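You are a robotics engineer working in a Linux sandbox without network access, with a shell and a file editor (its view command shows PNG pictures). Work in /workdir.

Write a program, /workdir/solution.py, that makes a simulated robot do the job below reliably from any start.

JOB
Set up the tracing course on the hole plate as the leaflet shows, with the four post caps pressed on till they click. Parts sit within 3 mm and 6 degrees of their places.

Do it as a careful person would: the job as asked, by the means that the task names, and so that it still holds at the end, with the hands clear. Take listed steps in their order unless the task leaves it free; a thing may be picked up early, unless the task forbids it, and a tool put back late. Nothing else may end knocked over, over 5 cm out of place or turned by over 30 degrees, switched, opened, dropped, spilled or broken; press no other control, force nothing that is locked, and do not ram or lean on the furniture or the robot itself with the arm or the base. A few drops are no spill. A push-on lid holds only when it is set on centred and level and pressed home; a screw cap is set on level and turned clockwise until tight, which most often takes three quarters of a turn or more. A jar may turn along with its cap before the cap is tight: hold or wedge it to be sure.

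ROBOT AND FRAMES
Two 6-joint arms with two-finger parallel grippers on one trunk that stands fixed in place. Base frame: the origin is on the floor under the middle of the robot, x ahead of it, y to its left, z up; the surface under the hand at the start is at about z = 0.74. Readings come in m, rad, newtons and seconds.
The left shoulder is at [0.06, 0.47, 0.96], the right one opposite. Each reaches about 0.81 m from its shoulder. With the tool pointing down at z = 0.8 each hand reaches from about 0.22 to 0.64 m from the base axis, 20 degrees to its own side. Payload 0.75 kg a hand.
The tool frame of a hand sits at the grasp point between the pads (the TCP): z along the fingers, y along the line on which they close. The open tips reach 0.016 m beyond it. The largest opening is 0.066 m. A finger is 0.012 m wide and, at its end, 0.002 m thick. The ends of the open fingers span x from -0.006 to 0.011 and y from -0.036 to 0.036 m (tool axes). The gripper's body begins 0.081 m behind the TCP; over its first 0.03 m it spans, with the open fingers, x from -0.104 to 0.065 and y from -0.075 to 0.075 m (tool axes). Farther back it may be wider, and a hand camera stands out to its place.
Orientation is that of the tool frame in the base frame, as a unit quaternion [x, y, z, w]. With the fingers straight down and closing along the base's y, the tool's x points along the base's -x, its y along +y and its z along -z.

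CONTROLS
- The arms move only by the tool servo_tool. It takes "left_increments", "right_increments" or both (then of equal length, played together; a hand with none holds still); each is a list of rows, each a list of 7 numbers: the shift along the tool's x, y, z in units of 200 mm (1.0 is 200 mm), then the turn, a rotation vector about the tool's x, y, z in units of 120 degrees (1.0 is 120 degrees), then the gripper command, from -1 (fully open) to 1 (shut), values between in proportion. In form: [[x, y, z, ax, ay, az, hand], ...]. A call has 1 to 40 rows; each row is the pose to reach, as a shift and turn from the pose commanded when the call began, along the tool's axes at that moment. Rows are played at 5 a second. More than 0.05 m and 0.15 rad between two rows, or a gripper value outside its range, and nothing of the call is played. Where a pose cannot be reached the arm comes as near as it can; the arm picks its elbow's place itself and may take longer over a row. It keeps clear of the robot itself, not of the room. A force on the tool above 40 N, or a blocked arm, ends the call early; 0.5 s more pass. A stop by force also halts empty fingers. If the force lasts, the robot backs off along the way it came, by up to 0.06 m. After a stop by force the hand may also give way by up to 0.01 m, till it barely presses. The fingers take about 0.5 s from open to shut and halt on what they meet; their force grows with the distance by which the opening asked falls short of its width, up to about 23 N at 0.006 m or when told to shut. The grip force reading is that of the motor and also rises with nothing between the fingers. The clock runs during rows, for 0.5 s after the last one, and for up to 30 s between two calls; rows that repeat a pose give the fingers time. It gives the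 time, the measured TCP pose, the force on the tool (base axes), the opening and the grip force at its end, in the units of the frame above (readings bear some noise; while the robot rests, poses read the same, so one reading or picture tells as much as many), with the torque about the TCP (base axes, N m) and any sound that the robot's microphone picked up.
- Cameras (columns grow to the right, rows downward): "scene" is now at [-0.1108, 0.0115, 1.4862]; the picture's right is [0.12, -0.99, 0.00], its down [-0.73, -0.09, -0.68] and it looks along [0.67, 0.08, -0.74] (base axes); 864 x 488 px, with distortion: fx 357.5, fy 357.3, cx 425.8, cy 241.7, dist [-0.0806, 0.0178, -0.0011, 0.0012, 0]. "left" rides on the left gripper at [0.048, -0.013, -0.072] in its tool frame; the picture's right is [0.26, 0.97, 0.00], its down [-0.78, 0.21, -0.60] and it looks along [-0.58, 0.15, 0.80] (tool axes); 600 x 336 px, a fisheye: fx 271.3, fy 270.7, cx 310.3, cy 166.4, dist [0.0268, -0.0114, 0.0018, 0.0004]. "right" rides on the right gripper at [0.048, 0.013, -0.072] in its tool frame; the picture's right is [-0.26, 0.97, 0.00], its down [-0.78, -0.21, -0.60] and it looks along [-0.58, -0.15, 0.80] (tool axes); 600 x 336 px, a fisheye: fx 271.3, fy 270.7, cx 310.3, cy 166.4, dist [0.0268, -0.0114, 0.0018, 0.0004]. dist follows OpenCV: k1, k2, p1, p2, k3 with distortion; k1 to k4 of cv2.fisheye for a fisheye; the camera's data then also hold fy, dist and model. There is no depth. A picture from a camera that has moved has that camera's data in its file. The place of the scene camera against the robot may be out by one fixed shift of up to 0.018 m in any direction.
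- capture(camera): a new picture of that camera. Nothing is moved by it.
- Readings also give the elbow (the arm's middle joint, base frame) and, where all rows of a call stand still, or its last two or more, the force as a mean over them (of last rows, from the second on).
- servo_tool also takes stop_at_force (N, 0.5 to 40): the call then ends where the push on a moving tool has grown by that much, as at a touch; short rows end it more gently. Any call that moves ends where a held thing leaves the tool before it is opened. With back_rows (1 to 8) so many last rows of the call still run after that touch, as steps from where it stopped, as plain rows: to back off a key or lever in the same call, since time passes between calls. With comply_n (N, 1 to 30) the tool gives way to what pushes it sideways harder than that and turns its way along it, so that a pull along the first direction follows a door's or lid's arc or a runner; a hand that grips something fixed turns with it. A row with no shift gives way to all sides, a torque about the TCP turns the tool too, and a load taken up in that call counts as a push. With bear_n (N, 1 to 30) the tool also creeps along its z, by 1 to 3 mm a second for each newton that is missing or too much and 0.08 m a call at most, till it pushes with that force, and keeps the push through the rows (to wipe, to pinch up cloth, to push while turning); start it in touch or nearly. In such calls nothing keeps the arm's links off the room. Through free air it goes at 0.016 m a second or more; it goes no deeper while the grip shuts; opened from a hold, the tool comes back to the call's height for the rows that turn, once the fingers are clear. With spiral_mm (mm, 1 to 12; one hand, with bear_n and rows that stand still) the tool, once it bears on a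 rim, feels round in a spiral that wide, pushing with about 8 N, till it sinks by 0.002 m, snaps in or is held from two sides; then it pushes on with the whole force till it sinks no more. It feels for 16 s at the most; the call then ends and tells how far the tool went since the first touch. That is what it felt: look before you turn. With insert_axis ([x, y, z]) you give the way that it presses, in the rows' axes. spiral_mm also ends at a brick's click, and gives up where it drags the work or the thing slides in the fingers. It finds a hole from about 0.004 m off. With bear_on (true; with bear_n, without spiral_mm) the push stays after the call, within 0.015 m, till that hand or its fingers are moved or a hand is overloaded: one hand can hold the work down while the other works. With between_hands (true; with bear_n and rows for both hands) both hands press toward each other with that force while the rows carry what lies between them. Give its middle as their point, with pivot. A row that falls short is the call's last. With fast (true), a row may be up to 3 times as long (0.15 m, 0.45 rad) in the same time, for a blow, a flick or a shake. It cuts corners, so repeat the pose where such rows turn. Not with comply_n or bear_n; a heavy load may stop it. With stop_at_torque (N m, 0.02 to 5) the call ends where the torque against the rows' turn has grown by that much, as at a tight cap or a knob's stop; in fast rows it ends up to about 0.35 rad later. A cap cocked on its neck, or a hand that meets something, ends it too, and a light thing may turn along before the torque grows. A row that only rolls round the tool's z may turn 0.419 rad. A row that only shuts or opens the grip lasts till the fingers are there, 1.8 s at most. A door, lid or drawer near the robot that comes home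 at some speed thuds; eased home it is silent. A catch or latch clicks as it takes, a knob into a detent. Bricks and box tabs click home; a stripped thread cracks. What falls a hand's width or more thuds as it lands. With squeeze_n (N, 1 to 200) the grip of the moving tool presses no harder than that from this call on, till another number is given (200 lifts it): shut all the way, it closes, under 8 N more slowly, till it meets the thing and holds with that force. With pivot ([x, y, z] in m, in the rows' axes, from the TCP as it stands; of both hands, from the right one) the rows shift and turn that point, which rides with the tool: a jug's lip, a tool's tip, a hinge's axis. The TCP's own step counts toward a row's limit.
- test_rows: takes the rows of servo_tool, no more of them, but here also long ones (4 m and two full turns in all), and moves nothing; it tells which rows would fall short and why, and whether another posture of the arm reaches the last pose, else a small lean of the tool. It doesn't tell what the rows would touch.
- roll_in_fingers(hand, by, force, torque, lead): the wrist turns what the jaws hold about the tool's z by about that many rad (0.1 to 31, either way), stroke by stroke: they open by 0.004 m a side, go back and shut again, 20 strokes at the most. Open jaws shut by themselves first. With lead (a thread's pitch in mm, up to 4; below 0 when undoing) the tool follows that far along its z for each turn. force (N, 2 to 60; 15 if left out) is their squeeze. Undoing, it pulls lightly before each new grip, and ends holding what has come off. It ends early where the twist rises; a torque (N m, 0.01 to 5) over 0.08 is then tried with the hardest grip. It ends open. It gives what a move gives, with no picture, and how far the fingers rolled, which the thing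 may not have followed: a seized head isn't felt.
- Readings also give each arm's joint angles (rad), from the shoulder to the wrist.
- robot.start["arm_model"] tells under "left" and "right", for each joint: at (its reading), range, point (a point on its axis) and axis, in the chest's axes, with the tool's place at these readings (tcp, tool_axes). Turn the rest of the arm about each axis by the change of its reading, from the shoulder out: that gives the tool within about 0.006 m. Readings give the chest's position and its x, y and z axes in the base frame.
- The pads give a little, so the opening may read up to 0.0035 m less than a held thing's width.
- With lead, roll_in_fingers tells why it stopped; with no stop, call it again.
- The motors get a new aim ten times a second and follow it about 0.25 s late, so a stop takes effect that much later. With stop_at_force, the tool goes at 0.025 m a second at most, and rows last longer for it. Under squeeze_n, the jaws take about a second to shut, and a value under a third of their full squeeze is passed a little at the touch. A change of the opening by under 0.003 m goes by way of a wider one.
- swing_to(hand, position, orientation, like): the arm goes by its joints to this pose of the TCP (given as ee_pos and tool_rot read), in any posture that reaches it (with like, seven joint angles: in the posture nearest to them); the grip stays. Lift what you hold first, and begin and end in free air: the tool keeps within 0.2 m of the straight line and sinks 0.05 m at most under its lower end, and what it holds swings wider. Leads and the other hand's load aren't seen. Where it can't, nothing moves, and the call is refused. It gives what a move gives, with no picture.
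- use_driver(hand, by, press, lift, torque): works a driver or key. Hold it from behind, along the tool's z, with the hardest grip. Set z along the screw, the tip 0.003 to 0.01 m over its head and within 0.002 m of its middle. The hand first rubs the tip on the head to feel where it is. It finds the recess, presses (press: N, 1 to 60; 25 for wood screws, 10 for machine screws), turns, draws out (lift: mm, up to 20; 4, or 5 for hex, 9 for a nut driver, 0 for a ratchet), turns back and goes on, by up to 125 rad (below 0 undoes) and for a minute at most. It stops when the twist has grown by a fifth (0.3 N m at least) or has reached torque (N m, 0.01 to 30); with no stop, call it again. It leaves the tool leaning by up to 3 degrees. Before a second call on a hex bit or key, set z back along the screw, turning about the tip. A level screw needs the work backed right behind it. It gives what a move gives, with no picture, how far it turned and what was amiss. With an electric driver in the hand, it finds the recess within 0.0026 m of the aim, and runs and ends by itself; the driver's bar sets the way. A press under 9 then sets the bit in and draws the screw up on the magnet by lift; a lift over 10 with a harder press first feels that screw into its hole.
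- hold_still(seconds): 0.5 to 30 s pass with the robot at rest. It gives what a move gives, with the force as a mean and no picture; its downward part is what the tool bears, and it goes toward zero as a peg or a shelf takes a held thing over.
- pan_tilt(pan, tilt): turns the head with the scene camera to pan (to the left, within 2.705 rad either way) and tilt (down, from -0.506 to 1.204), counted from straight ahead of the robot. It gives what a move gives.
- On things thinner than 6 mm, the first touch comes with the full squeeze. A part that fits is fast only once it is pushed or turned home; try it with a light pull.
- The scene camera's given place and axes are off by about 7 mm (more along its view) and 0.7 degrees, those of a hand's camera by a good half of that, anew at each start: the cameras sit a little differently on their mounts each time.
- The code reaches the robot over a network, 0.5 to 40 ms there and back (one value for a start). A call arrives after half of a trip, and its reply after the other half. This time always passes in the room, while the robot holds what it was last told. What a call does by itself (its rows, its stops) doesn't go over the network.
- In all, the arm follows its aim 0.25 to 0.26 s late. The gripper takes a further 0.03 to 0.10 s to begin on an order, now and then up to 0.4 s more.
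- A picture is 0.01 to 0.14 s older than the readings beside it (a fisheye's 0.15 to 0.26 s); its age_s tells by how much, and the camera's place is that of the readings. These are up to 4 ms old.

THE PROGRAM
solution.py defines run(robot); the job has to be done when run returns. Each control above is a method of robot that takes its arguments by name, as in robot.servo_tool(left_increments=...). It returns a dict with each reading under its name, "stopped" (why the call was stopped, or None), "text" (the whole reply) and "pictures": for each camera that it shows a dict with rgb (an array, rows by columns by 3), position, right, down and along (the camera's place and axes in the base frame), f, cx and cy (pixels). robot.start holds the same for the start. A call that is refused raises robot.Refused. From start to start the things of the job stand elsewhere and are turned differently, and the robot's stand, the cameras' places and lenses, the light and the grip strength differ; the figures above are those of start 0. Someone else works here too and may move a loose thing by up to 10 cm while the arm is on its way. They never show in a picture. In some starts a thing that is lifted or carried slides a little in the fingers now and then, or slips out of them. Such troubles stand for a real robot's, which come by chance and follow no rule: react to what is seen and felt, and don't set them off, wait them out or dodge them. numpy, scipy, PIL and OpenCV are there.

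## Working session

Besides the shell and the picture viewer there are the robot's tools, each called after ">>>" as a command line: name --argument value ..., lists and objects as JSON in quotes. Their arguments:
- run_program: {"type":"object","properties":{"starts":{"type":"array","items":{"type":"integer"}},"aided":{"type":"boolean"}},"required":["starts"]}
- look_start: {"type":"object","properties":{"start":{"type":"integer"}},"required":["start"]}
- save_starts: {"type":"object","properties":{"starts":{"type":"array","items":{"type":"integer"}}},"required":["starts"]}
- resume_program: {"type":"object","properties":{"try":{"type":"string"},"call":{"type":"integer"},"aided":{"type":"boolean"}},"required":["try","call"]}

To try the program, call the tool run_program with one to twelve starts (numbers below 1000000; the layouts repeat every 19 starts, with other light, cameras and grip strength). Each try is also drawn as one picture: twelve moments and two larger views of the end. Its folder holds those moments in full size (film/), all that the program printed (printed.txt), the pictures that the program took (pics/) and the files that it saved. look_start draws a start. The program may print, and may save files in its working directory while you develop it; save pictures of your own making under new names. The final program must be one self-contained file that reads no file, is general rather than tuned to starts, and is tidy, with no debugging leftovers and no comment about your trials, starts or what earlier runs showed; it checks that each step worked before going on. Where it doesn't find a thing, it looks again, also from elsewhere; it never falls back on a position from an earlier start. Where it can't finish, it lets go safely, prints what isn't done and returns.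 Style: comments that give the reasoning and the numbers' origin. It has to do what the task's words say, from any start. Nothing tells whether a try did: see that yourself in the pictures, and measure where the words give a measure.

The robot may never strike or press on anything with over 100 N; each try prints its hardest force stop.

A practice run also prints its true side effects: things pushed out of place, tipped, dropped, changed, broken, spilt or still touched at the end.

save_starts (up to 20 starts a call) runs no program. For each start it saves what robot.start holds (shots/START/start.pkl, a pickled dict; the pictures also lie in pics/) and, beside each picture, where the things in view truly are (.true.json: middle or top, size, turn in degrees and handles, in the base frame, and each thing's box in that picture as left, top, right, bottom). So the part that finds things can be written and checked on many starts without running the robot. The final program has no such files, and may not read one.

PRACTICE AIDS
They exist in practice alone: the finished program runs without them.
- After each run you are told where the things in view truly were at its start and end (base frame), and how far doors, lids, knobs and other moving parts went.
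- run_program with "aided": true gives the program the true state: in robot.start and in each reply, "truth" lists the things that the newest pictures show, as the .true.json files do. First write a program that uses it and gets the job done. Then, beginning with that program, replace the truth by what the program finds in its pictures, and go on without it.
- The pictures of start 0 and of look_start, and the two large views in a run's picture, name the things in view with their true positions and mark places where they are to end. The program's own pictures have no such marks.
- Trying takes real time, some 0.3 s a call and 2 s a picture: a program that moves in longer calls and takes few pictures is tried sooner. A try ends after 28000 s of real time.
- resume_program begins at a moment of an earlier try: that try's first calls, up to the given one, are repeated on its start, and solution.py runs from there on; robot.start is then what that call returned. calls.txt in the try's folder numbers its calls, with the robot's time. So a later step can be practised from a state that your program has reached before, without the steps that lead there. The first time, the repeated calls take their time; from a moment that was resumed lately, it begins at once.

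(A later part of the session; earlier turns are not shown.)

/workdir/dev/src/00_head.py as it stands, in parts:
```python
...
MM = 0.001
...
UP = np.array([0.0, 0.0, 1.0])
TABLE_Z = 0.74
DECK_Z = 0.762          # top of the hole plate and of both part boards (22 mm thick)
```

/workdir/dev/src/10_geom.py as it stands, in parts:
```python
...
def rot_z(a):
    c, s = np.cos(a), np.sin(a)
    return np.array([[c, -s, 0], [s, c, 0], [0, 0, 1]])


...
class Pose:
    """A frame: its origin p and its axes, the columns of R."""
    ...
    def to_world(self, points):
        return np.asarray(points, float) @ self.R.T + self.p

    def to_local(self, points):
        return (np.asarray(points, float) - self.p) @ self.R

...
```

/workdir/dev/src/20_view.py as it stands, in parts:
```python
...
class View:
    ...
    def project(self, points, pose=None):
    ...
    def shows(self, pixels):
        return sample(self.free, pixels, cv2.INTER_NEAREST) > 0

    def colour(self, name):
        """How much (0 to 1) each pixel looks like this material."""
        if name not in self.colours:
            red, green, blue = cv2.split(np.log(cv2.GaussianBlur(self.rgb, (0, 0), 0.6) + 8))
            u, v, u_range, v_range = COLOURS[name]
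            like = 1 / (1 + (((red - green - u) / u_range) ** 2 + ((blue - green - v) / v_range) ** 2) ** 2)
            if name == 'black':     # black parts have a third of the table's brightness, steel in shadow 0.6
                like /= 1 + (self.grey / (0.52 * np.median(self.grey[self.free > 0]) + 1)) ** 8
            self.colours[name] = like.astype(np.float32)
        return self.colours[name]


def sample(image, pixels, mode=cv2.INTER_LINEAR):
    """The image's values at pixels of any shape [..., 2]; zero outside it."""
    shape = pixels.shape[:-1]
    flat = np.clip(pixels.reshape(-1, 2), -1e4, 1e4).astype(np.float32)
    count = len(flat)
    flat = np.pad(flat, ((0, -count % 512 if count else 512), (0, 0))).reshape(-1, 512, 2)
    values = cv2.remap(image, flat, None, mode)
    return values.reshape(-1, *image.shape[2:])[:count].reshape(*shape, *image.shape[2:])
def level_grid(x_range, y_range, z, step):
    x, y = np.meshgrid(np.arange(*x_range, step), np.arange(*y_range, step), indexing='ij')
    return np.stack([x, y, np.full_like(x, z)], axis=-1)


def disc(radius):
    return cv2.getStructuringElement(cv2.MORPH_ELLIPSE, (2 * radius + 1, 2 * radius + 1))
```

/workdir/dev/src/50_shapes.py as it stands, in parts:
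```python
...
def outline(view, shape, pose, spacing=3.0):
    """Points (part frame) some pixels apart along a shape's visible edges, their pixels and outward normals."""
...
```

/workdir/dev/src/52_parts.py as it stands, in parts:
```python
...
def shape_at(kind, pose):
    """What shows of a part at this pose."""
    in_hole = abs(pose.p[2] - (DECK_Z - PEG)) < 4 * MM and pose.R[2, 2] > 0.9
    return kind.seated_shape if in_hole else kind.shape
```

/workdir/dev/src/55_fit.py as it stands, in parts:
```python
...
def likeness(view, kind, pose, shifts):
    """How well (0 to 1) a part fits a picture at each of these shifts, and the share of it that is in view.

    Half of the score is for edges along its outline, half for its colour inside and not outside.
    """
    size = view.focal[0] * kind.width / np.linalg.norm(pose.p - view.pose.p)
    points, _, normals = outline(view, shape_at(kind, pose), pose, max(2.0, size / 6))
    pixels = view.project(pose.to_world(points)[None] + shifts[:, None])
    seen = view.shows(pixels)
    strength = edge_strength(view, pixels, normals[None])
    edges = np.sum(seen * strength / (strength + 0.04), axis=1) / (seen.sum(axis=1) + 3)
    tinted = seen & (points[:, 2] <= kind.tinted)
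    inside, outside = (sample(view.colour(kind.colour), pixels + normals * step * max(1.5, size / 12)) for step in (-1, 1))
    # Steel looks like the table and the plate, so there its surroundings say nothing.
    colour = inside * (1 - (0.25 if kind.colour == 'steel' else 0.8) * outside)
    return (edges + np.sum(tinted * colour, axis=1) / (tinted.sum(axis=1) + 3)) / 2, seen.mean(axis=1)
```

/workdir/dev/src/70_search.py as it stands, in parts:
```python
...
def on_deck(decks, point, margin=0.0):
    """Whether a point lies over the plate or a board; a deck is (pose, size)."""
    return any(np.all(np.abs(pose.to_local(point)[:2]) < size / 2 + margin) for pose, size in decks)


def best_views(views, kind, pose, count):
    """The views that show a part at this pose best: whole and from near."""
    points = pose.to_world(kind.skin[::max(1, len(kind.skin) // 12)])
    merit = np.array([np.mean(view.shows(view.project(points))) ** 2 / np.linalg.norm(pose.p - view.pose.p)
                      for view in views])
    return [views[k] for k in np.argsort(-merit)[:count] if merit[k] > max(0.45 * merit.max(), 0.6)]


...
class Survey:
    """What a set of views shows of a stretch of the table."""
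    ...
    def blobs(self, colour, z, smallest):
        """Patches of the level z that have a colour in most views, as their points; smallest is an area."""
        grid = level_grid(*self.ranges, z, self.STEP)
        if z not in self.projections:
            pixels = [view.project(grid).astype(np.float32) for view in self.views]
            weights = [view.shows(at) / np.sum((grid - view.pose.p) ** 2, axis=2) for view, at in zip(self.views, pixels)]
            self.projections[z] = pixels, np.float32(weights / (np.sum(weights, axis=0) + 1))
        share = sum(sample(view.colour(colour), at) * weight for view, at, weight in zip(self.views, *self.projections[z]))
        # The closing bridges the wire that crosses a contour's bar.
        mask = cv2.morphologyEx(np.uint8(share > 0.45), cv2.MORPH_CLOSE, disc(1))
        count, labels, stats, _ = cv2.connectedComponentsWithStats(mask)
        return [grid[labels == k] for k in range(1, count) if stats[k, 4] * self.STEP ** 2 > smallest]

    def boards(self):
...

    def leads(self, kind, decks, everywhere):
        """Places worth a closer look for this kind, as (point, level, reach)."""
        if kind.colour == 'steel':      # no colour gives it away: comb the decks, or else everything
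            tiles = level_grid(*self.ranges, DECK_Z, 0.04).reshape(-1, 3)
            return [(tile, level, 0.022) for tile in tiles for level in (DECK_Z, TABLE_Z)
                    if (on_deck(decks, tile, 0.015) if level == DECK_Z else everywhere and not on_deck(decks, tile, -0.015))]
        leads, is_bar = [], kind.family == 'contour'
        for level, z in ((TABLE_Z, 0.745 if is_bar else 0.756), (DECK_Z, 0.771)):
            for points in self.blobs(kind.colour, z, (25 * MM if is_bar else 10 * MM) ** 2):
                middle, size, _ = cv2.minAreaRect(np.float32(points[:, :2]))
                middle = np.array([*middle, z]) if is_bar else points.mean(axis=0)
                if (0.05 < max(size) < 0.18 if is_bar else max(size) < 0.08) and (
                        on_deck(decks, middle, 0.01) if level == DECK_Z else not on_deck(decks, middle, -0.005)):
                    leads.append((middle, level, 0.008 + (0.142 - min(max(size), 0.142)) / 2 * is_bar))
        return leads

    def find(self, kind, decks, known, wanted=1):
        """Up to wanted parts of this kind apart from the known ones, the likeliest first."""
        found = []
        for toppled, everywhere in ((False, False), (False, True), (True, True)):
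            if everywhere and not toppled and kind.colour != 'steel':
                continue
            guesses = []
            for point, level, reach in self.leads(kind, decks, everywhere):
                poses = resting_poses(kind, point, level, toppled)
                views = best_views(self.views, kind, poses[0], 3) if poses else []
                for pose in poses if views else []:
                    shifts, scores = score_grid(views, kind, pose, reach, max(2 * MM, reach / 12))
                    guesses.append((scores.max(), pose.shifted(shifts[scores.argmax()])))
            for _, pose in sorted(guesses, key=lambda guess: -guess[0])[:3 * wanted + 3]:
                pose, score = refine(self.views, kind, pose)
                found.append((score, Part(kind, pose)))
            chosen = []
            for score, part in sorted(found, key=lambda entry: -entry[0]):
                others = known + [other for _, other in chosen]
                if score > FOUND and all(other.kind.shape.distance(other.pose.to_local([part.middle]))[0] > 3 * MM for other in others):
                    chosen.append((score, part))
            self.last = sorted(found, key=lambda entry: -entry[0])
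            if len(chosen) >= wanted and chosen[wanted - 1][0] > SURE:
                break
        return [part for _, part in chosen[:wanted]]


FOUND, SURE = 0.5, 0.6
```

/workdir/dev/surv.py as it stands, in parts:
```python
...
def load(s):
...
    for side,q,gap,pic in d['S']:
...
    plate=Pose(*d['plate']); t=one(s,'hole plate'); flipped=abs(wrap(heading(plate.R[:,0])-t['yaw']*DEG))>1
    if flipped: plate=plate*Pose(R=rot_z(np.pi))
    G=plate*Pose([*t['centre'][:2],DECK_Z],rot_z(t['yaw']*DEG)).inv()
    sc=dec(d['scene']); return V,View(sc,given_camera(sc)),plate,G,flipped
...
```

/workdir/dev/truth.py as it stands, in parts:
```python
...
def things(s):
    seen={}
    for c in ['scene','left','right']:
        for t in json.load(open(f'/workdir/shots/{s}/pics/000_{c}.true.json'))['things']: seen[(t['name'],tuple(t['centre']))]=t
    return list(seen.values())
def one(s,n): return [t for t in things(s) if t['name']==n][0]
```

```bash
cd /workdir/dev && cat surv.py t_find.py lib.py truth.py mos.py sh.py show.py x0.py x2.py; cat shots/5/pics/*scene*.true.json | head -c 5000
```

```text
from lib import *
STARTS=[0,1,4,5,7,8,10,15,16,18]
def dec(p): return dict(p,rgb=cv2.imdecode(p['rgb'],1))
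def load(s):
    d=pickle.load(open(f'/workdir/runs/012_start{s}/out.pkl','rb')); V=[]; W={}
    for side,q,gap,pic in d['S']:
        c=Calibration(side,d['cal'][side]); T=c.tool(q); W.setdefault(side,white_of(dec(pic))); v=View(dec(pic),T*c.mount,W[side]); v.free[cv2.dilate(paint(v,fingers(gap),T),disc(4))>0]=0; V.append(v)
    plate=Pose(*d['plate']); t=one(s,'hole plate'); flipped=abs(wrap(heading(plate.R[:,0])-t['yaw']*DEG))>1
    if flipped: plate=plate*Pose(R=rot_z(np.pi))
    G=plate*Pose([*t['centre'][:2],DECK_Z],rot_z(t['yaw']*DEG)).inv()
    sc=dec(d['scene']); return V,View(sc,given_camera(sc)),plate,G,flipped
if __name__=='__main__':
    ims=[]
    for s in STARTS:
        V,sc,plate,G,fl=load(s); print(s,fl,(G.to_world(plate.p)-plate.p)/MM,heading(G.R[:,0])/DEG)
        a,b=np.meshgrid(np.linspace(0.33,-0.25,390),np.linspace(0.34,-0.02,250)); X=np.stack([0.715+b*0.545,a,0.74+b*0.84],-1)
        im=np.zeros(a.shape+(3,),np.float32); best=np.full(a.shape,9.)
        for v in V[-1:]+V[24:26]+V[19:20]:
            px=v.project(X); dist=np.linalg.norm(X-v.pose.p,axis=-1)+(0.1 if v is not V[-1] else 0); use=v.shows(px)&(dist<best); im[use]=sample(v.rgb,px,cv2.INTER_CUBIC)[use]; best[use]=dist[use]
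        ims.append(lab(np.clip(im*1.15,0,255).astype(np.uint8)[...,::-1],s))
    show_grid(ims,4)
from surv import *
NAMES={'post':'course post','ring':'spacer ring','cap':'post cap'}
for s in map(int,sys.argv[1:]):
    V,sc,plate,G,fl=load(s); t0=time.time(); S=Survey([V[k] for k in (0,3,8,11)]+V[16:28],(0.22,0.74),(-0.66,0.5)); B=S.boards(); decks=[(plate,PLATE_SIZE)]+[(b,BOARD_SIZE) for b in B]
    print(s,'boards',[(b.p[:2].round(3).tolist(),round(heading(b.R[:,0])/DEG,1).item()) for b in B],'%.1f'%(time.time()-t0)); known=[]
    for kind,n in ((ARCH,1),(WAVE,1),(ZIGZAG,1),(START_CONE,1),(FINISH_CONE,1),(BALL,1),(TEACH,1),(CAP,4),(POST,4),(RING,2)):
        t0=time.time(); P=S.find(kind,decks,known,n); known+=P; T=[G.to_world(t['centre']) for t in things(s) if t['name']==NAMES.get(kind.name,kind.name)]
        err=[min([np.linalg.norm(p.pose.to_world(kind.height/2*UP)-t) for p in P] or [9]) for t in T]
        sc=[[x for x,p in S.last if p is q][0] for q in P]; other=[x for x,p in S.last if all(np.linalg.norm(p.middle-q.middle)>0.015 for q in P)]
        print('  ',kind.name[:6].ljust(6),len(P),'err',(np.array(err)/MM).round(0),'sc',np.round(sc,2),'next %.2f'%max(other+[0]),'t %.1f'%(time.time()-t0),'LY' if any(p.pose.R[2,2]<.9 for p in P) else '')
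import glob,pickle,json,sys,time
for f in sorted(glob.glob('/workdir/dev/src/*.py')): exec(compile(open(f).read(),f,'exec'))
from show import grid as show_grid, lab
from truth import things, one
np.set_printoptions(precision=3,suppress=True,linewidth=170)
def loadpic(path):
    p=json.load(open(path[:-4]+'.json')); p['rgb']=cv2.imread(path)[...,::-1].copy(); return p
import json,numpy as np
def things(s):
    seen={}
    for c in ['scene','left','right']:
        for t in json.load(open(f'/workdir/shots/{s}/pics/000_{c}.true.json'))['things']: seen[(t['name'],tuple(t['centre']))]=t
    return list(seen.values())
def one(s,n): return [t for t in things(s) if t['name']==n][0]
from surv import *
def mosaic(V,z=0.752,step=0.0015):
    X=level_grid((0.2,0.82),(-0.66,0.5),z,step)[::-1,::-1]; im=np.zeros(X.shape,np.float32); best=np.full(X.shape[:2],9.)
    for v in V:
        px=v.project(X); r=X-v.pose.p; dist=np.linalg.norm(r,axis=-1)**2/-r[...,2]; use=v.shows(px)&(dist<best); im[use]=sample(v.rgb,px)[use]; best[use]=dist[use]
    return np.clip(im,0,255).astype(np.uint8)[...,::-1]
if __name__=='__main__':
    ims=[]
    for s in (4,5,7,18):
        V,sc,plate,G,fl=load(s); ims.append(lab(mosaic(V[16:28]),s))
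    show_grid(ims,2)
    for s in (0,4,10):
        V,sc,plate,G,fl=load(s); P=plate.to_world(level_grid((-.1,.1),(-.04,.05),0,.04).reshape(-1,3)+[0.02,0,0])
        out=[]
        for k in (0,3,7,8,11,15,20,21,25,26,27):
            px=V[k].project(P); c=np.median(sample(V[k].rgb,px)[V[k].shows(px)],axis=0); out.append('%d:%d %.2f %.2f'%(k,c[1],c[0]/c[1],c[2]/c[1]))
        print(s,' | '.join(out))
from lib import *
import sys
d=pickle.load(open(f'../runs/{sys.argv[1]}/out.pkl','rb')); S=d['shots']
if len(sys.argv)==2: print([(i,s[0]) for i,s in enumerate(S)])
else: show_grid([lab(np.clip(S[int(i)][4][:260,100:500,::-1]*1.2,0,255).astype(np.uint8),f'{i} {S[int(i)][0]}') for i in sys.argv[2:]],4)
import sys,pickle,cv2,numpy as np
def grid(ims,n,scale=1.,out='/tmp/g.png'):
    ims=list(ims); ims+=[ims[0]*0]*(-len(ims)%n)
    g=np.vstack([np.hstack(ims[i:i+n]) for i in range(0,len(ims),n)])
    if scale!=1: g=cv2.resize(g,None,fx=scale,fy=scale,interpolation=cv2.INTER_CUBIC if scale>1 else cv2.INTER_AREA)
    cv2.imwrite(out,g)
def lab(im,t):
    im=np.ascontiguousarray(im); cv2.putText(im,str(t),(5,18),0,0.55,(0,255,255),1); return im
def fix_plate(robot,arms,plate,sight):
    t=[t for t in robot.start['truth'] if t['name']=='hole plate'][0]
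    return plate if abs(wrap(heading(plate.R[:,0])-t['yaw']*DEG))<1 else plate*Pose(R=rot_z(np.pi))
def gauge(robot,plate):
    t=[t for t in robot.start['truth'] if t['name']=='hole plate'][0]
    return plate*Pose([*t['centre'][:2],DECK_Z],rot_z(t['yaw']*DEG)).inv()
def tru(robot,name,G):
    return [G.to_world([*t['centre'][:2],t['foot_top_z'][0]]) for t in robot.start['truth'] if t['name']==name]
def near_fit(v,shape,p,r=0.012):
    sh=level_grid((-r,r),(-r,r),0,0.001).reshape(-1,3); sc=best_shift(v,shape,Pose(p),sh)
    F,f=fit_shape([v],shape,Pose(p+sh[sc.argmax()]),SLIDE/5+[0,0,.0015,0,0,0]); return F,f
def settle(a,goal,tol=0.8*MM,n=4,ztol=1.2*MM):
    for k in range(n):
        a.line(goal); a.learn(goal); e=a.tool.p-goal.p
        if np.hypot(*e[:2])<tol and abs(e[2])<ztol: break
    return k,(e/MM).round(1)
def F(a): return np.array(a.reply[a.side+'_contact_force'])
SHOTS=[]
def snap(a,tag,shape=None,pose=None):
    v=a.look(); SHOTS.append((tag,a.side,a.q,a.gap,v.rgb.astype(np.uint8),(v.pose.p,v.pose.R))); return v
def pick(a,kind,p,h,tilt,dyaw=0,wide=0.04,shape=None):
    shape=shape or SHAPES[kind]; R=radial(a.side,p,tilt,dyaw)
    a.line(Pose([*a.tool.p[:2],max(0.9,a.tool.p[2])],a.tool.R)); 
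    a.line(Pose([*p[:2],0.89],R),opening=wide); a.line(Pose(p+UP*(h+0.045),R)); v=snap(a,'pre')
    P,f=near_fit(v,shape,p); print(kind,'seen',(P.p-p)/MM,f)
    g=Pose(P.p+UP*h-R@[0.002,0,0.010],R); print('settle',settle(a,g)); v=snap(a,'at')
    P2,f=fit_shape([v],shape,P,SLIDE/10+[0,0,.001,0,0,0]); print('again',(P2.p-P.p)/MM,f,'in tool',a.tool.to_local(P2.p+UP*h)/MM)
    before=a.tool; a.set_opening(0); print('closed',a.gap,a.reply[a.side+'_gripper_force'],(a.tool.p-before.p)/MM)
    held=a.tool.inv()*Pose(P2.p,R@tool_axes(0,tilt).T)
    a.line(a.tool.shifted(UP*0.05)); v=snap(a,'held')
    held=inhand(a,v,shape,held); return held
def inhand(a,v,shape,held):
    H,f=fit_shape([v],shape,a.tool*held,np.array([2*MM,2*MM,1.5*MM,1.5*DEG,4*DEG,0])); new=a.tool.inv()*H; d=held.inv()*new
    print('inhand',d.p/MM,vec_of(d.R)/DEG,round(f,2),'gap',a.gap); return new
def aim(a,held,p,yaw):
    return Pose(p,rot_z(yaw))*held.inv()
def dump(robot,**kw):
    import pickle; pickle.dump(dict(shots=SHOTS,**kw),open('out.pkl','wb'))
LOG=[]
_drive=Arm.drive
def _d(self,poses,opening=None,**o):
    r=_drive(self,poses,opening,**o); LOG.append((self.side,self.reply['t'],inverse(self.side,poses[-1]),self.q,F(self),self.reply[self.side+'_moment'],r,o))
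    extra=[l for l in self.reply['text'].split('\n') if not l.startswith(('left','right','chest','head','t:','truth'))]
    if extra: print('   >>',extra)
    return r
Arm.drive=_d
def hop(a,held,mouth,yaw,probe=0.006,tries=8,deep=0.003):
    W=rot_z(yaw); g=level_grid((-.005,.005),(-.005,.005),0,0.00025).reshape(-1,3); w=np.exp(-np.sum(g**2,1)/2/0.0012**2)
    K=np.exp(-np.sum((g[:,None]-g[None])**2,2)/2/0.0009**2)
    for k in range(tries):
        t=mouth+g[(K@w).argmax()]*(k>0); s=settle(a,aim(a,held,t+UP*0.005,yaw),n=2,tol=0.001,ztol=0.002); f0=F(a)
        a.line(aim(a,held,t-UP*probe,yaw),step=0.003); e=(a.tool*held).p-mouth
        print('  hop',k,W.T@(t-mouth)/MM,s,'->',W.T@e/MM,'F',W.T@F(a))
        if e[2]<-deep: return e*[1,1,0]+mouth
        w=w*(1-0.9*np.exp(-(np.sum((g-e*[1,1,0])**2,1)/0.0015**2)**2))
        a.line(aim(a,held,t+UP*0.005,yaw),step=0.006)
def over(a,held,plate,local,yaw,shape,h=0.02):
    t=plate.to_world(local); P=(a.tool*held).p
    a.line(aim(a,held,[*P[:2],0.885],heading((a.tool*held).R[:,0]))); a.line(aim(a,held,[*t[:2],0.885],yaw)); a.line(aim(a,held,t+UP*h,yaw)); v=snap(a,'over')
    held=inhand(a,v,shape,held); m=match_holes(v,plate,0.012)
    if m: plate=v.pose*m[2].inv()*plate; print('holes',len(m[0]),(plate.to_world(local)-t)/MM)
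    else: print('no holes')
    return held,plate,v
def run(robot):
    np.set_printoptions(precision=1,suppress=True,linewidth=170)
    arms,plate,scene,sight=startup(robot); plate=fix_plate(robot,arms,plate,sight); G=gauge(robot,plate); a=arms['right']
    try:
        for p,name in zip(tru(robot,'course post',G),['B4','E4','E1']):
            held=pick(a,'post',p,0.034,0.35,shape=SHAPES['post'][1:]); yaw=heading(plate.to_world(HOLES[name])-shoulder('right'))
            held,pl,v=over(a,held,plate,HOLES[name],yaw,SHAPES['post']); t=hop(a,held,pl.to_world(HOLES[name]),yaw)
            a.line(aim(a,held,t-UP*0.015,yaw),step=0.003); print('depth',((a.tool*held).p-t)/MM,F(a)); a.set_opening(0.028); a.line(a.tool.shifted(UP*0.06),step=0.01); v=snap(a,'done')
            P,f=fit_shape([v],SHAPES['post'][1:],Pose(t-UP*0.014),SLIDE/10+[0,0,.002,0,0,0]); print('post at',(P.p-pl.to_world(HOLES[name]))/MM,f)
        # a cap on the bare post E1, pressed while held
        p=tru(robot,'post cap',G)[0]; held=pick(a,'cap',p,0.010,0.2); L=HOLES['E1']+UP*0.058; yaw=heading(plate.to_world(L)-shoulder('right'))
        held,pl,v=over(a,held,plate,L,yaw,SHAPES['cap'],h=0.02); t=pl.to_world(L)
        P,f=fit_shape([v],SHAPES['post'][1:],Pose(t-UP*0.072),SLIDE/20+[0,0,.0005,0,0,0]); print('post at',(P.p+UP*0.072-t)/MM,f)
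        t=hop(a,held,t,yaw)
        for d in (10,14,18,22,28,34,42,50):
            a.line(aim(a,held,t-UP*d*MM,yaw),step=0.003); print('press',d,rot_z(yaw).T@((a.tool*held).p-t)/MM,rot_z(yaw).T@F(a))
            if 'click' in a.reply['text']: break
        held=inhand(a,snap(a,'pressed'),SHAPES['cap'],held); a.line(a.tool); a.set_opening(0.028); a.line(a.tool.shifted(UP*0.06),step=0.01); snap(a,'done'); park(a)
        # contour with the left hand
        a=arms['left']; T=[t for t in robot.start['truth'] if t['name']=='zigzag contour'][0]; P=G*Pose([*T['centre'][:2],0.77],rot_z(T['yaw']*DEG)); yaw=heading(P.R[:,0])
        R=tool_axes(yaw,0.25); a.line(Pose([*P.p[:2],0.93],R),opening=0.04); a.line(Pose(P.p+UP*0.09,R)); v=snap(a,'pre')
        P,f=fit_shape([v],SHAPES['bar'],P,np.array([.005,.005,.001,0,0,.03]),reaches=(6,4,3,2,1.5)); print('bar',P.p,f); yaw=heading(P.R[:,0]); R=tool_axes(yaw,0.25)
        g=Pose(P.to_world([-0.012,0,0.001])-R@[0.004,0,0.015],R); a.line(g.shifted(UP*0.02)); print(settle(a,g)); snap(a,'at'); a.set_opening(0); held=a.tool.inv()*P
        a.line(a.tool.shifted(UP*0.05)); held=inhand(a,snap(a,'held'),SHAPES['bar'],held)
        L=np.array([0,0.06,0.058]); yaw=heading(plate.R[:,0]); held,pl,v=over(a,held,plate,L,yaw,SHAPES['bar'],h=0.015); yaw=heading(pl.R[:,0])
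        t=hop(a,held,pl.to_world(L),yaw); a.line(aim(a,held,t-UP*0.029,yaw),step=0.003); print('depth',((a.tool*held).p-t)/MM,F(a)); snap(a,'down'); a.set_opening(0.032); a.line(a.tool.shifted(UP*0.1),step=0.01); snap(a,'done')
    finally: dump(robot,plate=(plate.p,plate.R),cal={s:x.cal.x for s,x in arms.items()},log=LOG)cat: 'shots/5/pics/*scene*.true.json': No such file or directory
```

```bash
cd /workdir; ls; ls shots | tr '\n' ' '; ls shots/5 shots/5/pics; python3 -c "
import json
d=json.load(open('shots/5/pics/000_scene.true.json'))
for t in d['things']: print({k:v for k,v in t.items() if k!='box'})
"
```

```text
dev
pics
runs
shots
solution.py
start0
0 1 10 11 12 13 14 15 16 17 18 2 3 4 5 6 7 8 9 shots/5:
pics
start.pkl

shots/5/pics:
000_left.json
000_left.png
000_left.true.json
000_right.json
000_right.png
000_right.true.json
000_scene.json
000_scene.png
000_scene.true.json
{'name': 'hole plate', 'centre': [0.488, 0.01, 0.753], 'size': [0.25, 0.18, 0.027], 'yaw': -178.0, 'tilt': 0, 'foot_top_z': [0.74, 0.767]}
{'name': 'start cone', 'centre': [0.539, -0.514, 0.769], 'size': [0.02, 0.02, 0.058], 'yaw': 66.0, 'tilt': 0, 'foot_top_z': [0.74, 0.798]}
{'name': 'gauge ball', 'centre': [0.496, -0.16, 0.773], 'size': [0.02, 0.02, 0.066], 'yaw': 27.0, 'tilt': 0, 'foot_top_z': [0.74, 0.806]}
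{'name': 'teach point', 'centre': [0.676, -0.321, 0.775], 'size': [0.02, 0.02, 0.07], 'yaw': 33.0, 'tilt': 0, 'foot_top_z': [0.74, 0.81]}
{'name': 'finish cone', 'centre': [0.401, -0.427, 0.769], 'size': [0.02, 0.02, 0.058], 'yaw': -25.0, 'tilt': 0, 'foot_top_z': [0.74, 0.798]}
{'name': 'course post', 'centre': [0.565, -0.205, 0.784], 'size': [0.018, 0.018, 0.072], 'yaw': -90.0, 'tilt': 0, 'foot_top_z': [0.748, 0.82]}
{'name': 'course post', 'centre': [0.565, -0.255, 0.784], 'size': [0.018, 0.018, 0.072], 'yaw': -90.0, 'tilt': 0, 'foot_top_z': [0.748, 0.82]}
{'name': 'course post', 'centre': [0.565, -0.305, 0.784], 'size': [0.018, 0.018, 0.072], 'yaw': -90.0, 'tilt': 0, 'foot_top_z': [0.748, 0.82]}
{'name': 'course post', 'centre': [0.565, -0.355, 0.784], 'size': [0.018, 0.018, 0.072], 'yaw': -90.0, 'tilt': 0, 'foot_top_z': [0.748, 0.82]}
{'name': 'wave contour', 'centre': [0.536, 0.322, 0.795], 'size': [0.142, 0.022, 0.062], 'yaw': 87.0, 'tilt': 0, 'foot_top_z': [0.763, 0.826]}
{'name': 'zigzag contour', 'centre': [0.422, 0.35, 0.795], 'size': [0.142, 0.022, 0.065], 'yaw': -8.0, 'tilt': 0, 'foot_top_z': [0.762, 0.827]}
{'name': 'arch contour', 'centre': [0.432, 0.169, 0.798], 'size': [0.142, 0.022, 0.072], 'yaw': 3.0, 'tilt': 0, 'foot_top_z': [0.762, 0.834]}
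{'name': 'spacer ring', 'centre': [0.387, 0.297, 0.766], 'size': [0.02, 0.02, 0.008], 'yaw': -86.0, 'tilt': 0, 'foot_top_z': [0.762, 0.77]}
{'name': 'spacer ring', 'centre': [0.391, 0.227, 0.766], 'size': [0.02, 0.02, 0.008], 'yaw': -86.0, 'tilt': 0, 'foot_top_z': [0.762, 0.77]}
{'name': 'post cap', 'centre': [0.405, -0.205, 0.771], 'size': [0.018, 0.018, 0.018], 'yaw': -90.0, 'tilt': 0, 'foot_top_z': [0.762, 0.78]}
{'name': 'post cap', 'centre': [0.405, -0.255, 0.771], 'size': [0.018, 0.018, 0.018], 'yaw': -90.0, 'tilt': 0, 'foot_top_z': [0.762, 0.78]}
```

View /workdir/start0/pics/000_scene.png

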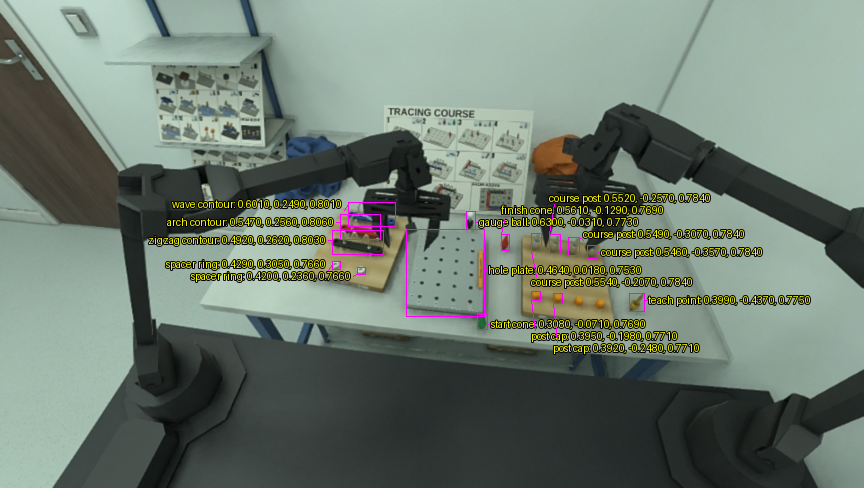

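```bash
cd /workdir/dev && python3 mos.py >/dev/null && python3 - <<'E'
from lib import *
for s in range(19):
    T=things(s); p=one(s,'hole plate')
    f=lambda n:[(round(t['centre'][0],3),round(t['centre'][1],3))+(('L',) if t['tilt']>20 else ()) for t in T if t['name']==n]
    print(s,'plate',p['centre'][:2],p['yaw'],'posts',f('course post')[0],f('course post')[-1],[t['yaw'] for t in T if t['name']=='course post'][0],'con',[(t['centre'][:2],t['yaw']) for t in T if 'contour' in t['name']])
E
```

```text
0 plate [0.464, 0.018] 0.0 posts (0.554, -0.207) (0.546, -0.357) -93.0 con [([0.601, 0.249], -97.0), ([0.492, 0.262], -97.0), ([0.547, 0.256], -97.0)]
1 plate [0.437, -0.061] -7.0 posts (0.571, -0.307) (0.577, -0.457) -88.0 con [([0.581, 0.175], -90.0), ([0.471, 0.176], -90.0), ([0.526, 0.175], -90.0)]
2 plate [0.481, 0.005] -98.0 posts (0.565, -0.205) (0.565, -0.355) -90.0 con [([0.53, 0.269], -88.0), ([0.421, 0.266], -88.0), ([0.475, 0.268], -88.0)]
3 plate [0.399, -0.055] 165.0 posts (0.515, -0.255) (0.515, -0.405) -90.0 con [([0.573, 0.225], -81.0), ([0.464, 0.209], -81.0), ([0.518, 0.217], -81.0)]
4 plate [0.464, -0.009] -10.0 posts (0.539, -0.197) (0.54, -0.347) -90.0 con [([0.497, 0.231], -111.0), ([0.394, 0.269], -111.0), ([0.445, 0.25], -111.0)]
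5 plate [0.488, 0.01] -178.0 posts (0.565, -0.205) (0.565, -0.355) -90.0 con [([0.536, 0.322], 87.0), ([0.422, 0.35], -8.0), ([0.432, 0.169], 3.0)]
6 plate [0.393, -0.107] 97.0 posts (0.515, -0.305) (0.515, -0.455) -90.0 con [([0.575, 0.182], -85.0), ([0.465, 0.172], -85.0), ([0.52, 0.177], -85.0)]
7 plate [0.572, -0.053] 105.0 posts (0.615, -0.255) (0.615, -0.405) -90.0 con [([0.625, 0.22], -90.0), ([0.515, 0.22], -90.0), ([0.57, 0.22], -90.0)]
8 plate [0.505, -0.009] 88.0 posts (0.574, -0.218) (0.563, -0.368) -94.0 con [([0.612, 0.256], -90.0), ([0.502, 0.257], -90.0), ([0.557, 0.257], -90.0)]
9 plate [0.491, 0.02] -92.0 posts (0.565, -0.205) (0.565, -0.355) -90.0 con [([0.559, 0.271], -95.0), ([0.45, 0.281], -95.0), ([0.505, 0.276], -95.0)]
10 plate [0.455, 0.008] -173.0 posts (0.563, -0.193) (0.566, -0.343) -89.0 con [([0.598, 0.244], -111.0), ([0.495, 0.284], -111.0), ([0.547, 0.264], -111.0)]
11 plate [0.529, 0.002] 72.0 posts (0.565, -0.205) (0.565, -0.355) -90.0 con [([0.59, 0.276], -92.0), ([0.48, 0.28], -92.0), ([0.535, 0.278], -92.0)]
12 plate [0.438, 0.007] 31.0 posts (0.565, -0.205) (0.565, -0.355) -90.0 con [([0.555, 0.279], -89.0), ([0.445, 0.277], -89.0), ([0.5, 0.278], -89.0)]
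13 plate [0.448, -0.079] -87.0 posts (0.515, -0.255) (0.515, -0.405) -90.0 con [([0.473, 0.231], -88.0), ([0.363, 0.226], -88.0), ([0.418, 0.229], -88.0)]
14 plate [0.442, -0.054] 72.0 posts (0.575, -0.261) (0.573, -0.411) -91.0 con [([0.588, 0.217], -89.0), ([0.478, 0.215], -89.0), ([0.533, 0.216], -89.0)]
15 plate [0.491, 0.0] 1.0 posts (0.558, -0.197) (0.557, -0.347) -90.0 con [([0.619, 0.241], -92.0), ([0.51, 0.245], -92.0), ([0.565, 0.243], -92.0)]
16 plate [0.506, -0.07] -152.0 posts (0.565, -0.255) (0.565, -0.405) -90.0 con [([0.561, 0.205], -103.0), ([0.454, 0.229], -103.0), ([0.507, 0.217], -103.0)]
17 plate [0.49, -0.056] -97.0 posts (0.522, -0.251) (0.52, -0.401) -90.0 con [([0.555, 0.208], -92.0), ([0.445, 0.212], -92.0), ([0.5, 0.21], -92.0)]
18 plate [0.499, -0.045] 145.0 posts (0.565, -0.255) (0.565, -0.405) -90.0 con [([0.575, 0.22], -90.0), ([0.465, 0.22], -90.0), ([0.52, 0.22], -90.0)]
```

View /tmp/g.png

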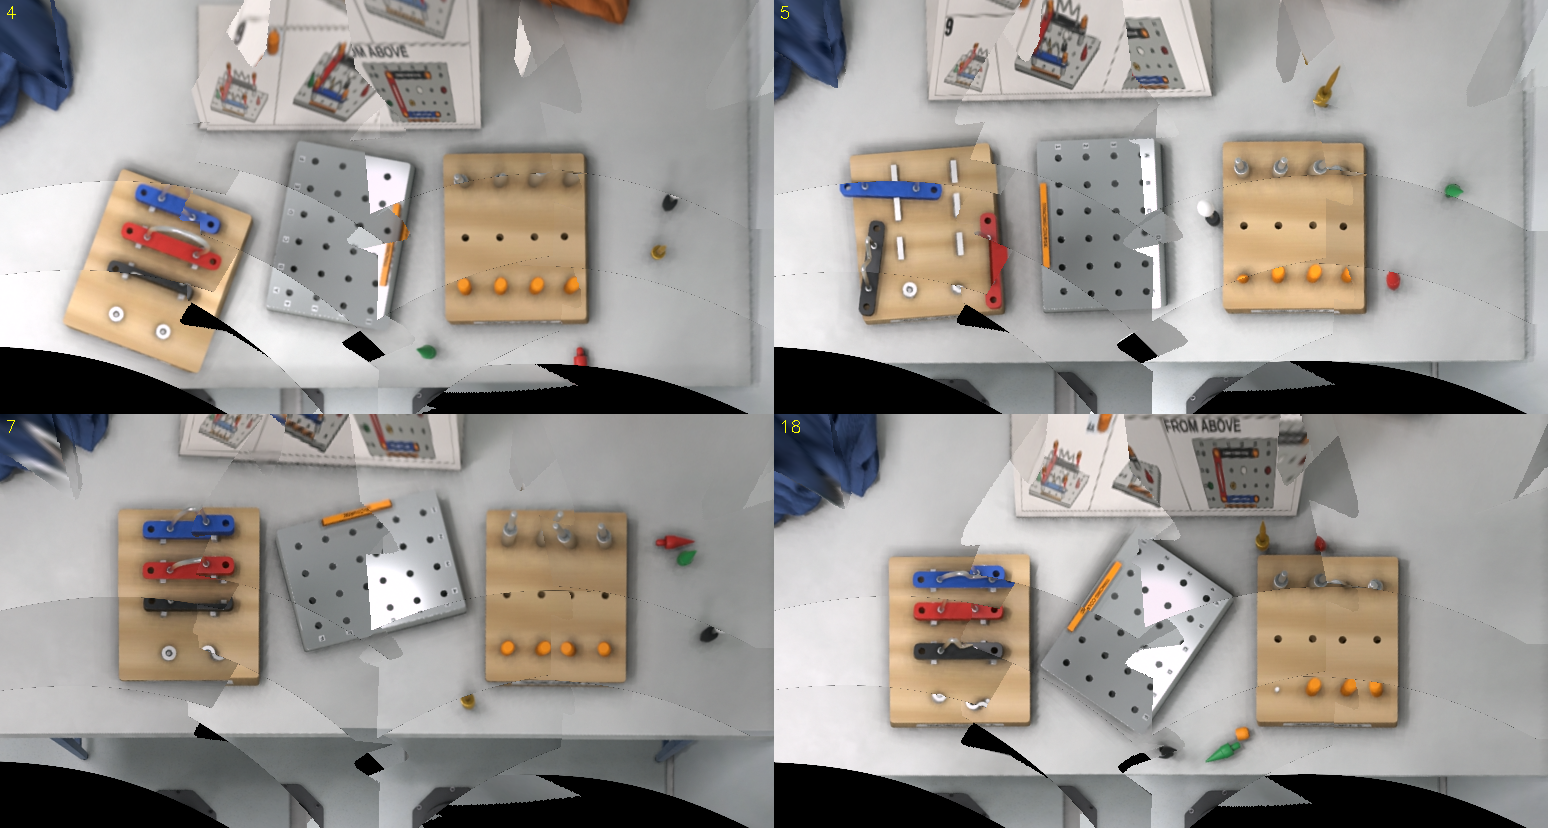

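```bash
cd /workdir/dev && python3 - <<'E'
import re
p='src/20_view.py'; s=open(p).read()
s=s.replace('''            self.colours[name] = like.astype(np.float32)
        return self.colours[name]
''','''            self.colours[name] = like.astype(np.float32)
        return self.colours[name]

    def patches(self, name):
        """Like colour, but steel counts only where it stands out from the greys around it."""
        if name == 'steel' and 'odd' not in self.colours:
            around = cv2.medianBlur(np.uint8(np.clip(self.rgb, 0, 255)), 61)
            change = np.abs(np.log((cv2.GaussianBlur(self.rgb, (0, 0), 1) + 8) / (around + np.float32(8)))).max(axis=2)
            self.colours['odd'] = self.colour(name) * cv2.dilate(np.clip(change / 0.2, 0, 1), disc(1))
        return self.colours['odd'] if name == 'steel' else self.colour(name)
''')
open(p,'w').write(s)
p='src/55_fit.py'; s=open(p).read()
s=s.replace('''    edges = np.sum(seen * strength / (strength + 0.04), axis=1) / (seen.sum(axis=1) + 3)
''','''    sharp = strength / (strength + 0.04)
    edges = np.sum(seen * sharp, axis=1) / (seen.sum(axis=1) + 3)
''')
s=s.replace('''    # Steel looks like the table and the plate, so there its surroundings say nothing.
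    colour = inside * (1 - (0.25 if kind.colour == 'steel' else 0.8) * outside)
''','''    # Steel looks like the table and the plate, so in front of those only its edges speak for it.
    colour = inside * (1 - (1 - sharp if kind.colour == 'steel' else 0.8) * outside)
''')
open(p,'w').write(s)
p='src/70_search.py'; s=open(p).read()
s=s.replace("sample(view.colour(colour), at)","sample(view.patches(colour), at)")
a=s.index("    def leads("); b=s.index("    def find(")
s=s[:a]+'''    def leads(self, kind, decks):
        """Places worth a closer look for this kind, as (point, level, reach)."""
        leads, is_bar = [], kind.family == 'contour'
        for level, z in ((TABLE_Z, 0.745 if is_bar else 0.752), (DECK_Z, 0.771)):
            for points in self.blobs(kind.colour, z, (25 * MM if is_bar else 10 * MM) ** 2):
                middle, size, _ = cv2.minAreaRect(np.float32(points[:, :2]))
                middle = np.array([*middle, z]) if is_bar else points.mean(axis=0)
                if (0.05 < max(size) < 0.18 if is_bar else max(size) < 0.08) and (
                        on_deck(decks, middle, 0.01) if level == DECK_Z else not on_deck(decks, middle, -0.005)):
                    leads.append((middle, level, 0.008 + (0.142 - min(max(size), 0.142)) / 2 * is_bar))
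        return leads

'''+s[b:]
s=s.replace('''        for toppled, everywhere in ((False, False), (False, True), (True, True)):
            if everywhere and not toppled and kind.colour != 'steel':
                continue
''','''        for toppled in (False, True):
''').replace("self.leads(kind, decks, everywhere)","self.leads(kind, decks)")
open(p,'w').write(s)
E
timeout 560 python3 t_find.py 5 18 15
```

```text
5 boards [([0.468, 0.27], 4.3), ([0.478, -0.279], -179.8)] 0.6
   arch c 1 err [1.] sc [0.67] next 0.00 t 2.7 
   wave c 1 err [2.] sc [0.58] next 0.00 t 1.8 
   zigzag 1 err [1.] sc [0.66] next 0.44 t 5.3 
   start  1 err [2.] sc [0.64] next 0.00 t 0.9 
   finish 1 err [3.] sc [0.67] next 0.00 t 0.1 
   gauge  1 err [1.] sc [0.64] next 0.40 t 0.3 
   teach  1 err [1.] sc [0.62] next 0.00 t 0.2 
   cap    4 err [1. 1.] sc [0.7  0.69 0.69 0.69] next 0.34 t 0.5 
   post   4 err [2. 1. 1. 2.] sc [0.58 0.56 0.56 0.55] next 0.48 t 11.8 
   ring   2 err [2. 1.] sc [0.76 0.76] next 0.49 t 0.7 
18 boards [([0.479, -0.329], 179.6), ([0.478, 0.221], -179.8)] 0.6
   arch c 1 err [2.] sc [0.62] next 0.00 t 2.9 
   wave c 1 err [2.] sc [0.59] next 0.00 t 2.9 
   zigzag 1 err [2.] sc [0.64] next 0.26 t 7.5 
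   start  1 err [1.] sc [0.62] next 0.52 t 0.9 LY
   finish 1 err [3.] sc [0.63] next 0.00 t 0.1 
   gauge  1 err [1.] sc [0.68] next 0.46 t 0.3 
   teach  1 err [3.] sc [0.62] next 0.00 t 0.2 
   cap    4 err [3. 2.] sc [0.71 0.7  0.68 0.58] next 0.31 t 1.6 
   post   4 err [ 2.  2.  2. 50.] sc [0.63 0.57 0.56 0.56] next 0.54 t 9.9 LY
   ring   2 err [1. 2.] sc [0.74 0.73] next 0.60 t 0.7 
15 boards [([0.482, -0.271], 0.2), ([0.531, 0.246], 178.3)] 0.4
   arch c 1 err [1.] sc [0.7] next 0.00 t 2.1 
   wave c 1 err [1.] sc [0.54] next 0.00 t 2.0 
   zigzag 1 err [2.] sc [0.66] next 0.00 t 2.7 
   start  1 err [1.] sc [0.64] next 0.00 t 0.3 
   finish 1 err [1.] sc [0.68] next 0.00 t 0.1 
   gauge  1 err [0.] sc [0.63] next 0.41 t 0.2 
   teach  1 err [1.] sc [0.6] next 0.00 t 0.2 
   cap    4 err [1. 1.] sc [0.7  0.69 0.68 0.66] next 0.36 t 0.3 
   post   4 err [1. 1. 1. 1.] sc [0.6  0.59 0.55 0.55] next 0.46 t 7.9 
   ring   2 err [0. 0.] sc [0.78 0.76] next 0.47 t 0.5 
```

```bash
cd /workdir/dev && cat > t_show.py <<'E'
from surv import *
def crop(v,kind,pose,r=40,sc=3,txt=''):
    c=v.project(pose.to_world(kind.middle*UP)).astype(int); im=np.clip(v.rgb[...,::-1],0,255).astype(np.uint8)
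    M=np.float32([[sc,0,(r-c[0])*sc+(sc-1)/2],[0,sc,(r-c[1])*sc+(sc-1)/2]]); im=cv2.warpAffine(im,M,(2*r*sc,2*r*sc),flags=cv2.INTER_CUBIC)
    for p in outline(v,shape_at(kind,pose),pose)[1]: cv2.circle(im,tuple((M@[*p,1]).round().astype(int).tolist()),1,(255,0,255),-1)
    return lab(im,txt)
if __name__=='__main__':
    V,sc,plate,G,fl=load(18); S=Survey([V[k] for k in (0,3,8,11)]+V[16:28],(0.22,0.74),(-0.66,0.5)); B=S.boards(); decks=[(plate,PLATE_SIZE)]+[(b,BOARD_SIZE) for b in B]
    S.find(POST,decks,[],4); ims=[]; seen=[]
    for x,p in S.last:
        if any(np.linalg.norm(p.middle-q)<0.012 for q in seen): continue
        seen.append(p.middle); vs=best_views(S.views,POST,p.pose,3)
        ims+=[crop(v,POST,p.pose,sc=2,txt='%.2f'%x) for v in (vs*3)[:3]]
        if len(seen)==9: break
    show_grid(ims,9)
E
python3 t_show.py
```

```text
(no output)
```

View /tmp/g.png

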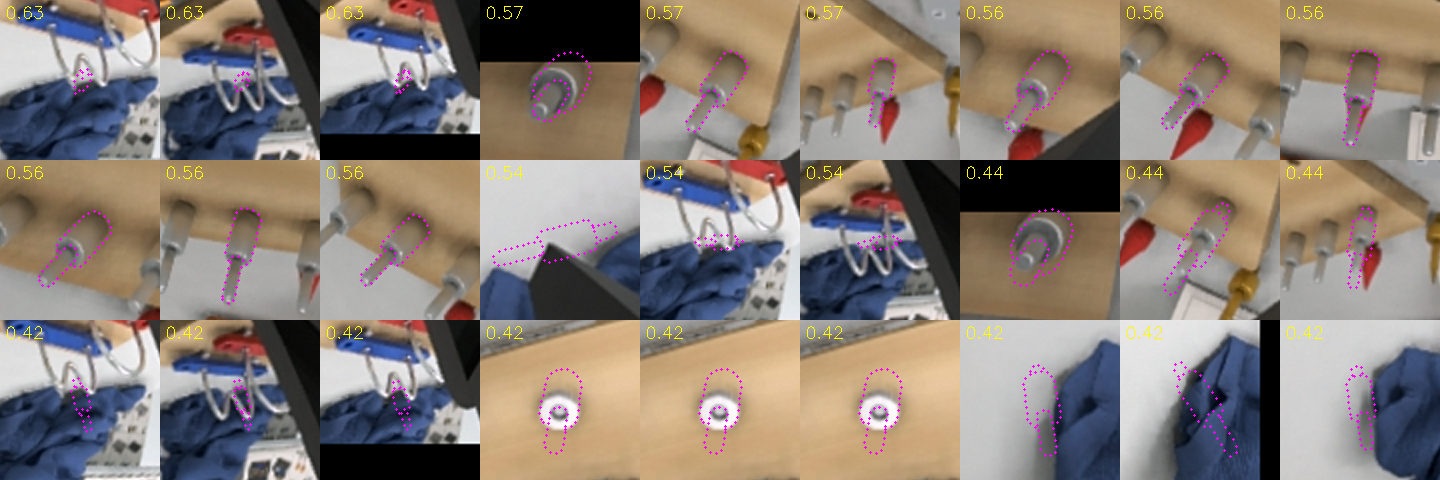

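```bash
cd /workdir/dev && python3 - <<'E'
p='src/70_search.py'; s=open(p).read()
s=s.replace("if merit[k] > max(0.45 * merit.max(), 0.6)]","if merit[k] > max(0.45 * merit.max(), 1.6)]")
s=s.replace("chosen[wanted - 1][0] > SURE:","(chosen[wanted - 1][0] > SURE or kind is POST):")
open(p,'w').write(s)
E
cat > t_board.py <<'E'
from mos import *
ims=[]
for s in (5,18,15):
    V,sc,plate,G,fl=load(s); S=Survey([V[k] for k in (0,3,8,11)]+V[16:28],(0.22,0.74),(-0.66,0.5)); B=sorted(S.boards(),key=lambda b:-b.p[1])
    for b in B:
        if b.R[0,0]<0: b=b*Pose(R=rot_z(np.pi))
        print(s,[(t['name'][:6],(b.to_local(G.to_world(t['centre']))[:2]/MM).round().tolist()) for t in things(s) if np.linalg.norm(G.to_world(t['centre'])[:2]-b.p[:2])<0.14])
        if (s,b.p[1]>0) in ((5,True),(18,False),(15,True)):
            X=b.to_world(level_grid((-.14,.14),(-.12,.12),0.008,0.0005)[::-1,::-1]); v=max(S.views,key=lambda v:np.mean(v.shows(v.project(X)))**3/np.linalg.norm(v.pose.p-b.p))
            im=np.clip(sample(v.rgb,v.project(X),cv2.INTER_CUBIC),0,255).astype(np.uint8)[...,::-1].copy()
            for k in range(0,560,40): im[k,::4]=(255,0,255)
            for k in range(0,480,40): im[::4,k]=(255,0,255)
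            ims.append(lab(im,s))
show_grid(ims,3)
E
python3 t_board.py
```

```text
5 [('wave c', [63.0, 49.0]), ('zigzag', [-49.0, 85.0]), ('arch c', [-51.0, -96.0]), ('spacer', [-87.0, 34.0]), ('spacer', [-88.0, -36.0])]
5 [('gauge ', [12.0, 120.0]), ('course', [81.0, 75.0]), ('course', [81.0, 25.0]), ('course', [81.0, -25.0]), ('course', [81.0, -75.0]), ('post c', [-79.0, 75.0]), ('post c', [-79.0, 25.0])]
18 [('wave c', [89.0, 0.0]), ('zigzag', [-21.0, -0.0]), ('arch c', [34.0, -0.0]), ('spacer', [-89.0, 34.0]), ('spacer', [-100.0, -27.0])]
18 [('course', [82.0, 77.0]), ('course', [82.0, 27.0]), ('course', [83.0, -23.0]), ('course', [84.0, -73.0]), ('post c', [-78.0, 25.0])]
15 [('wave c', [89.0, -1.0]), ('zigzag', [-20.0, -1.0]), ('arch c', [35.0, -1.0]), ('spacer', [-89.0, 35.0]), ('spacer', [-77.0, -26.0])]
15 [('course', [80.0, 75.0]), ('course', [81.0, 25.0]), ('course', [80.0, -25.0]), ('course', [80.0, -75.0]), ('post c', [-80.0, 74.0]), ('post c', [-79.0, 24.0])]
```

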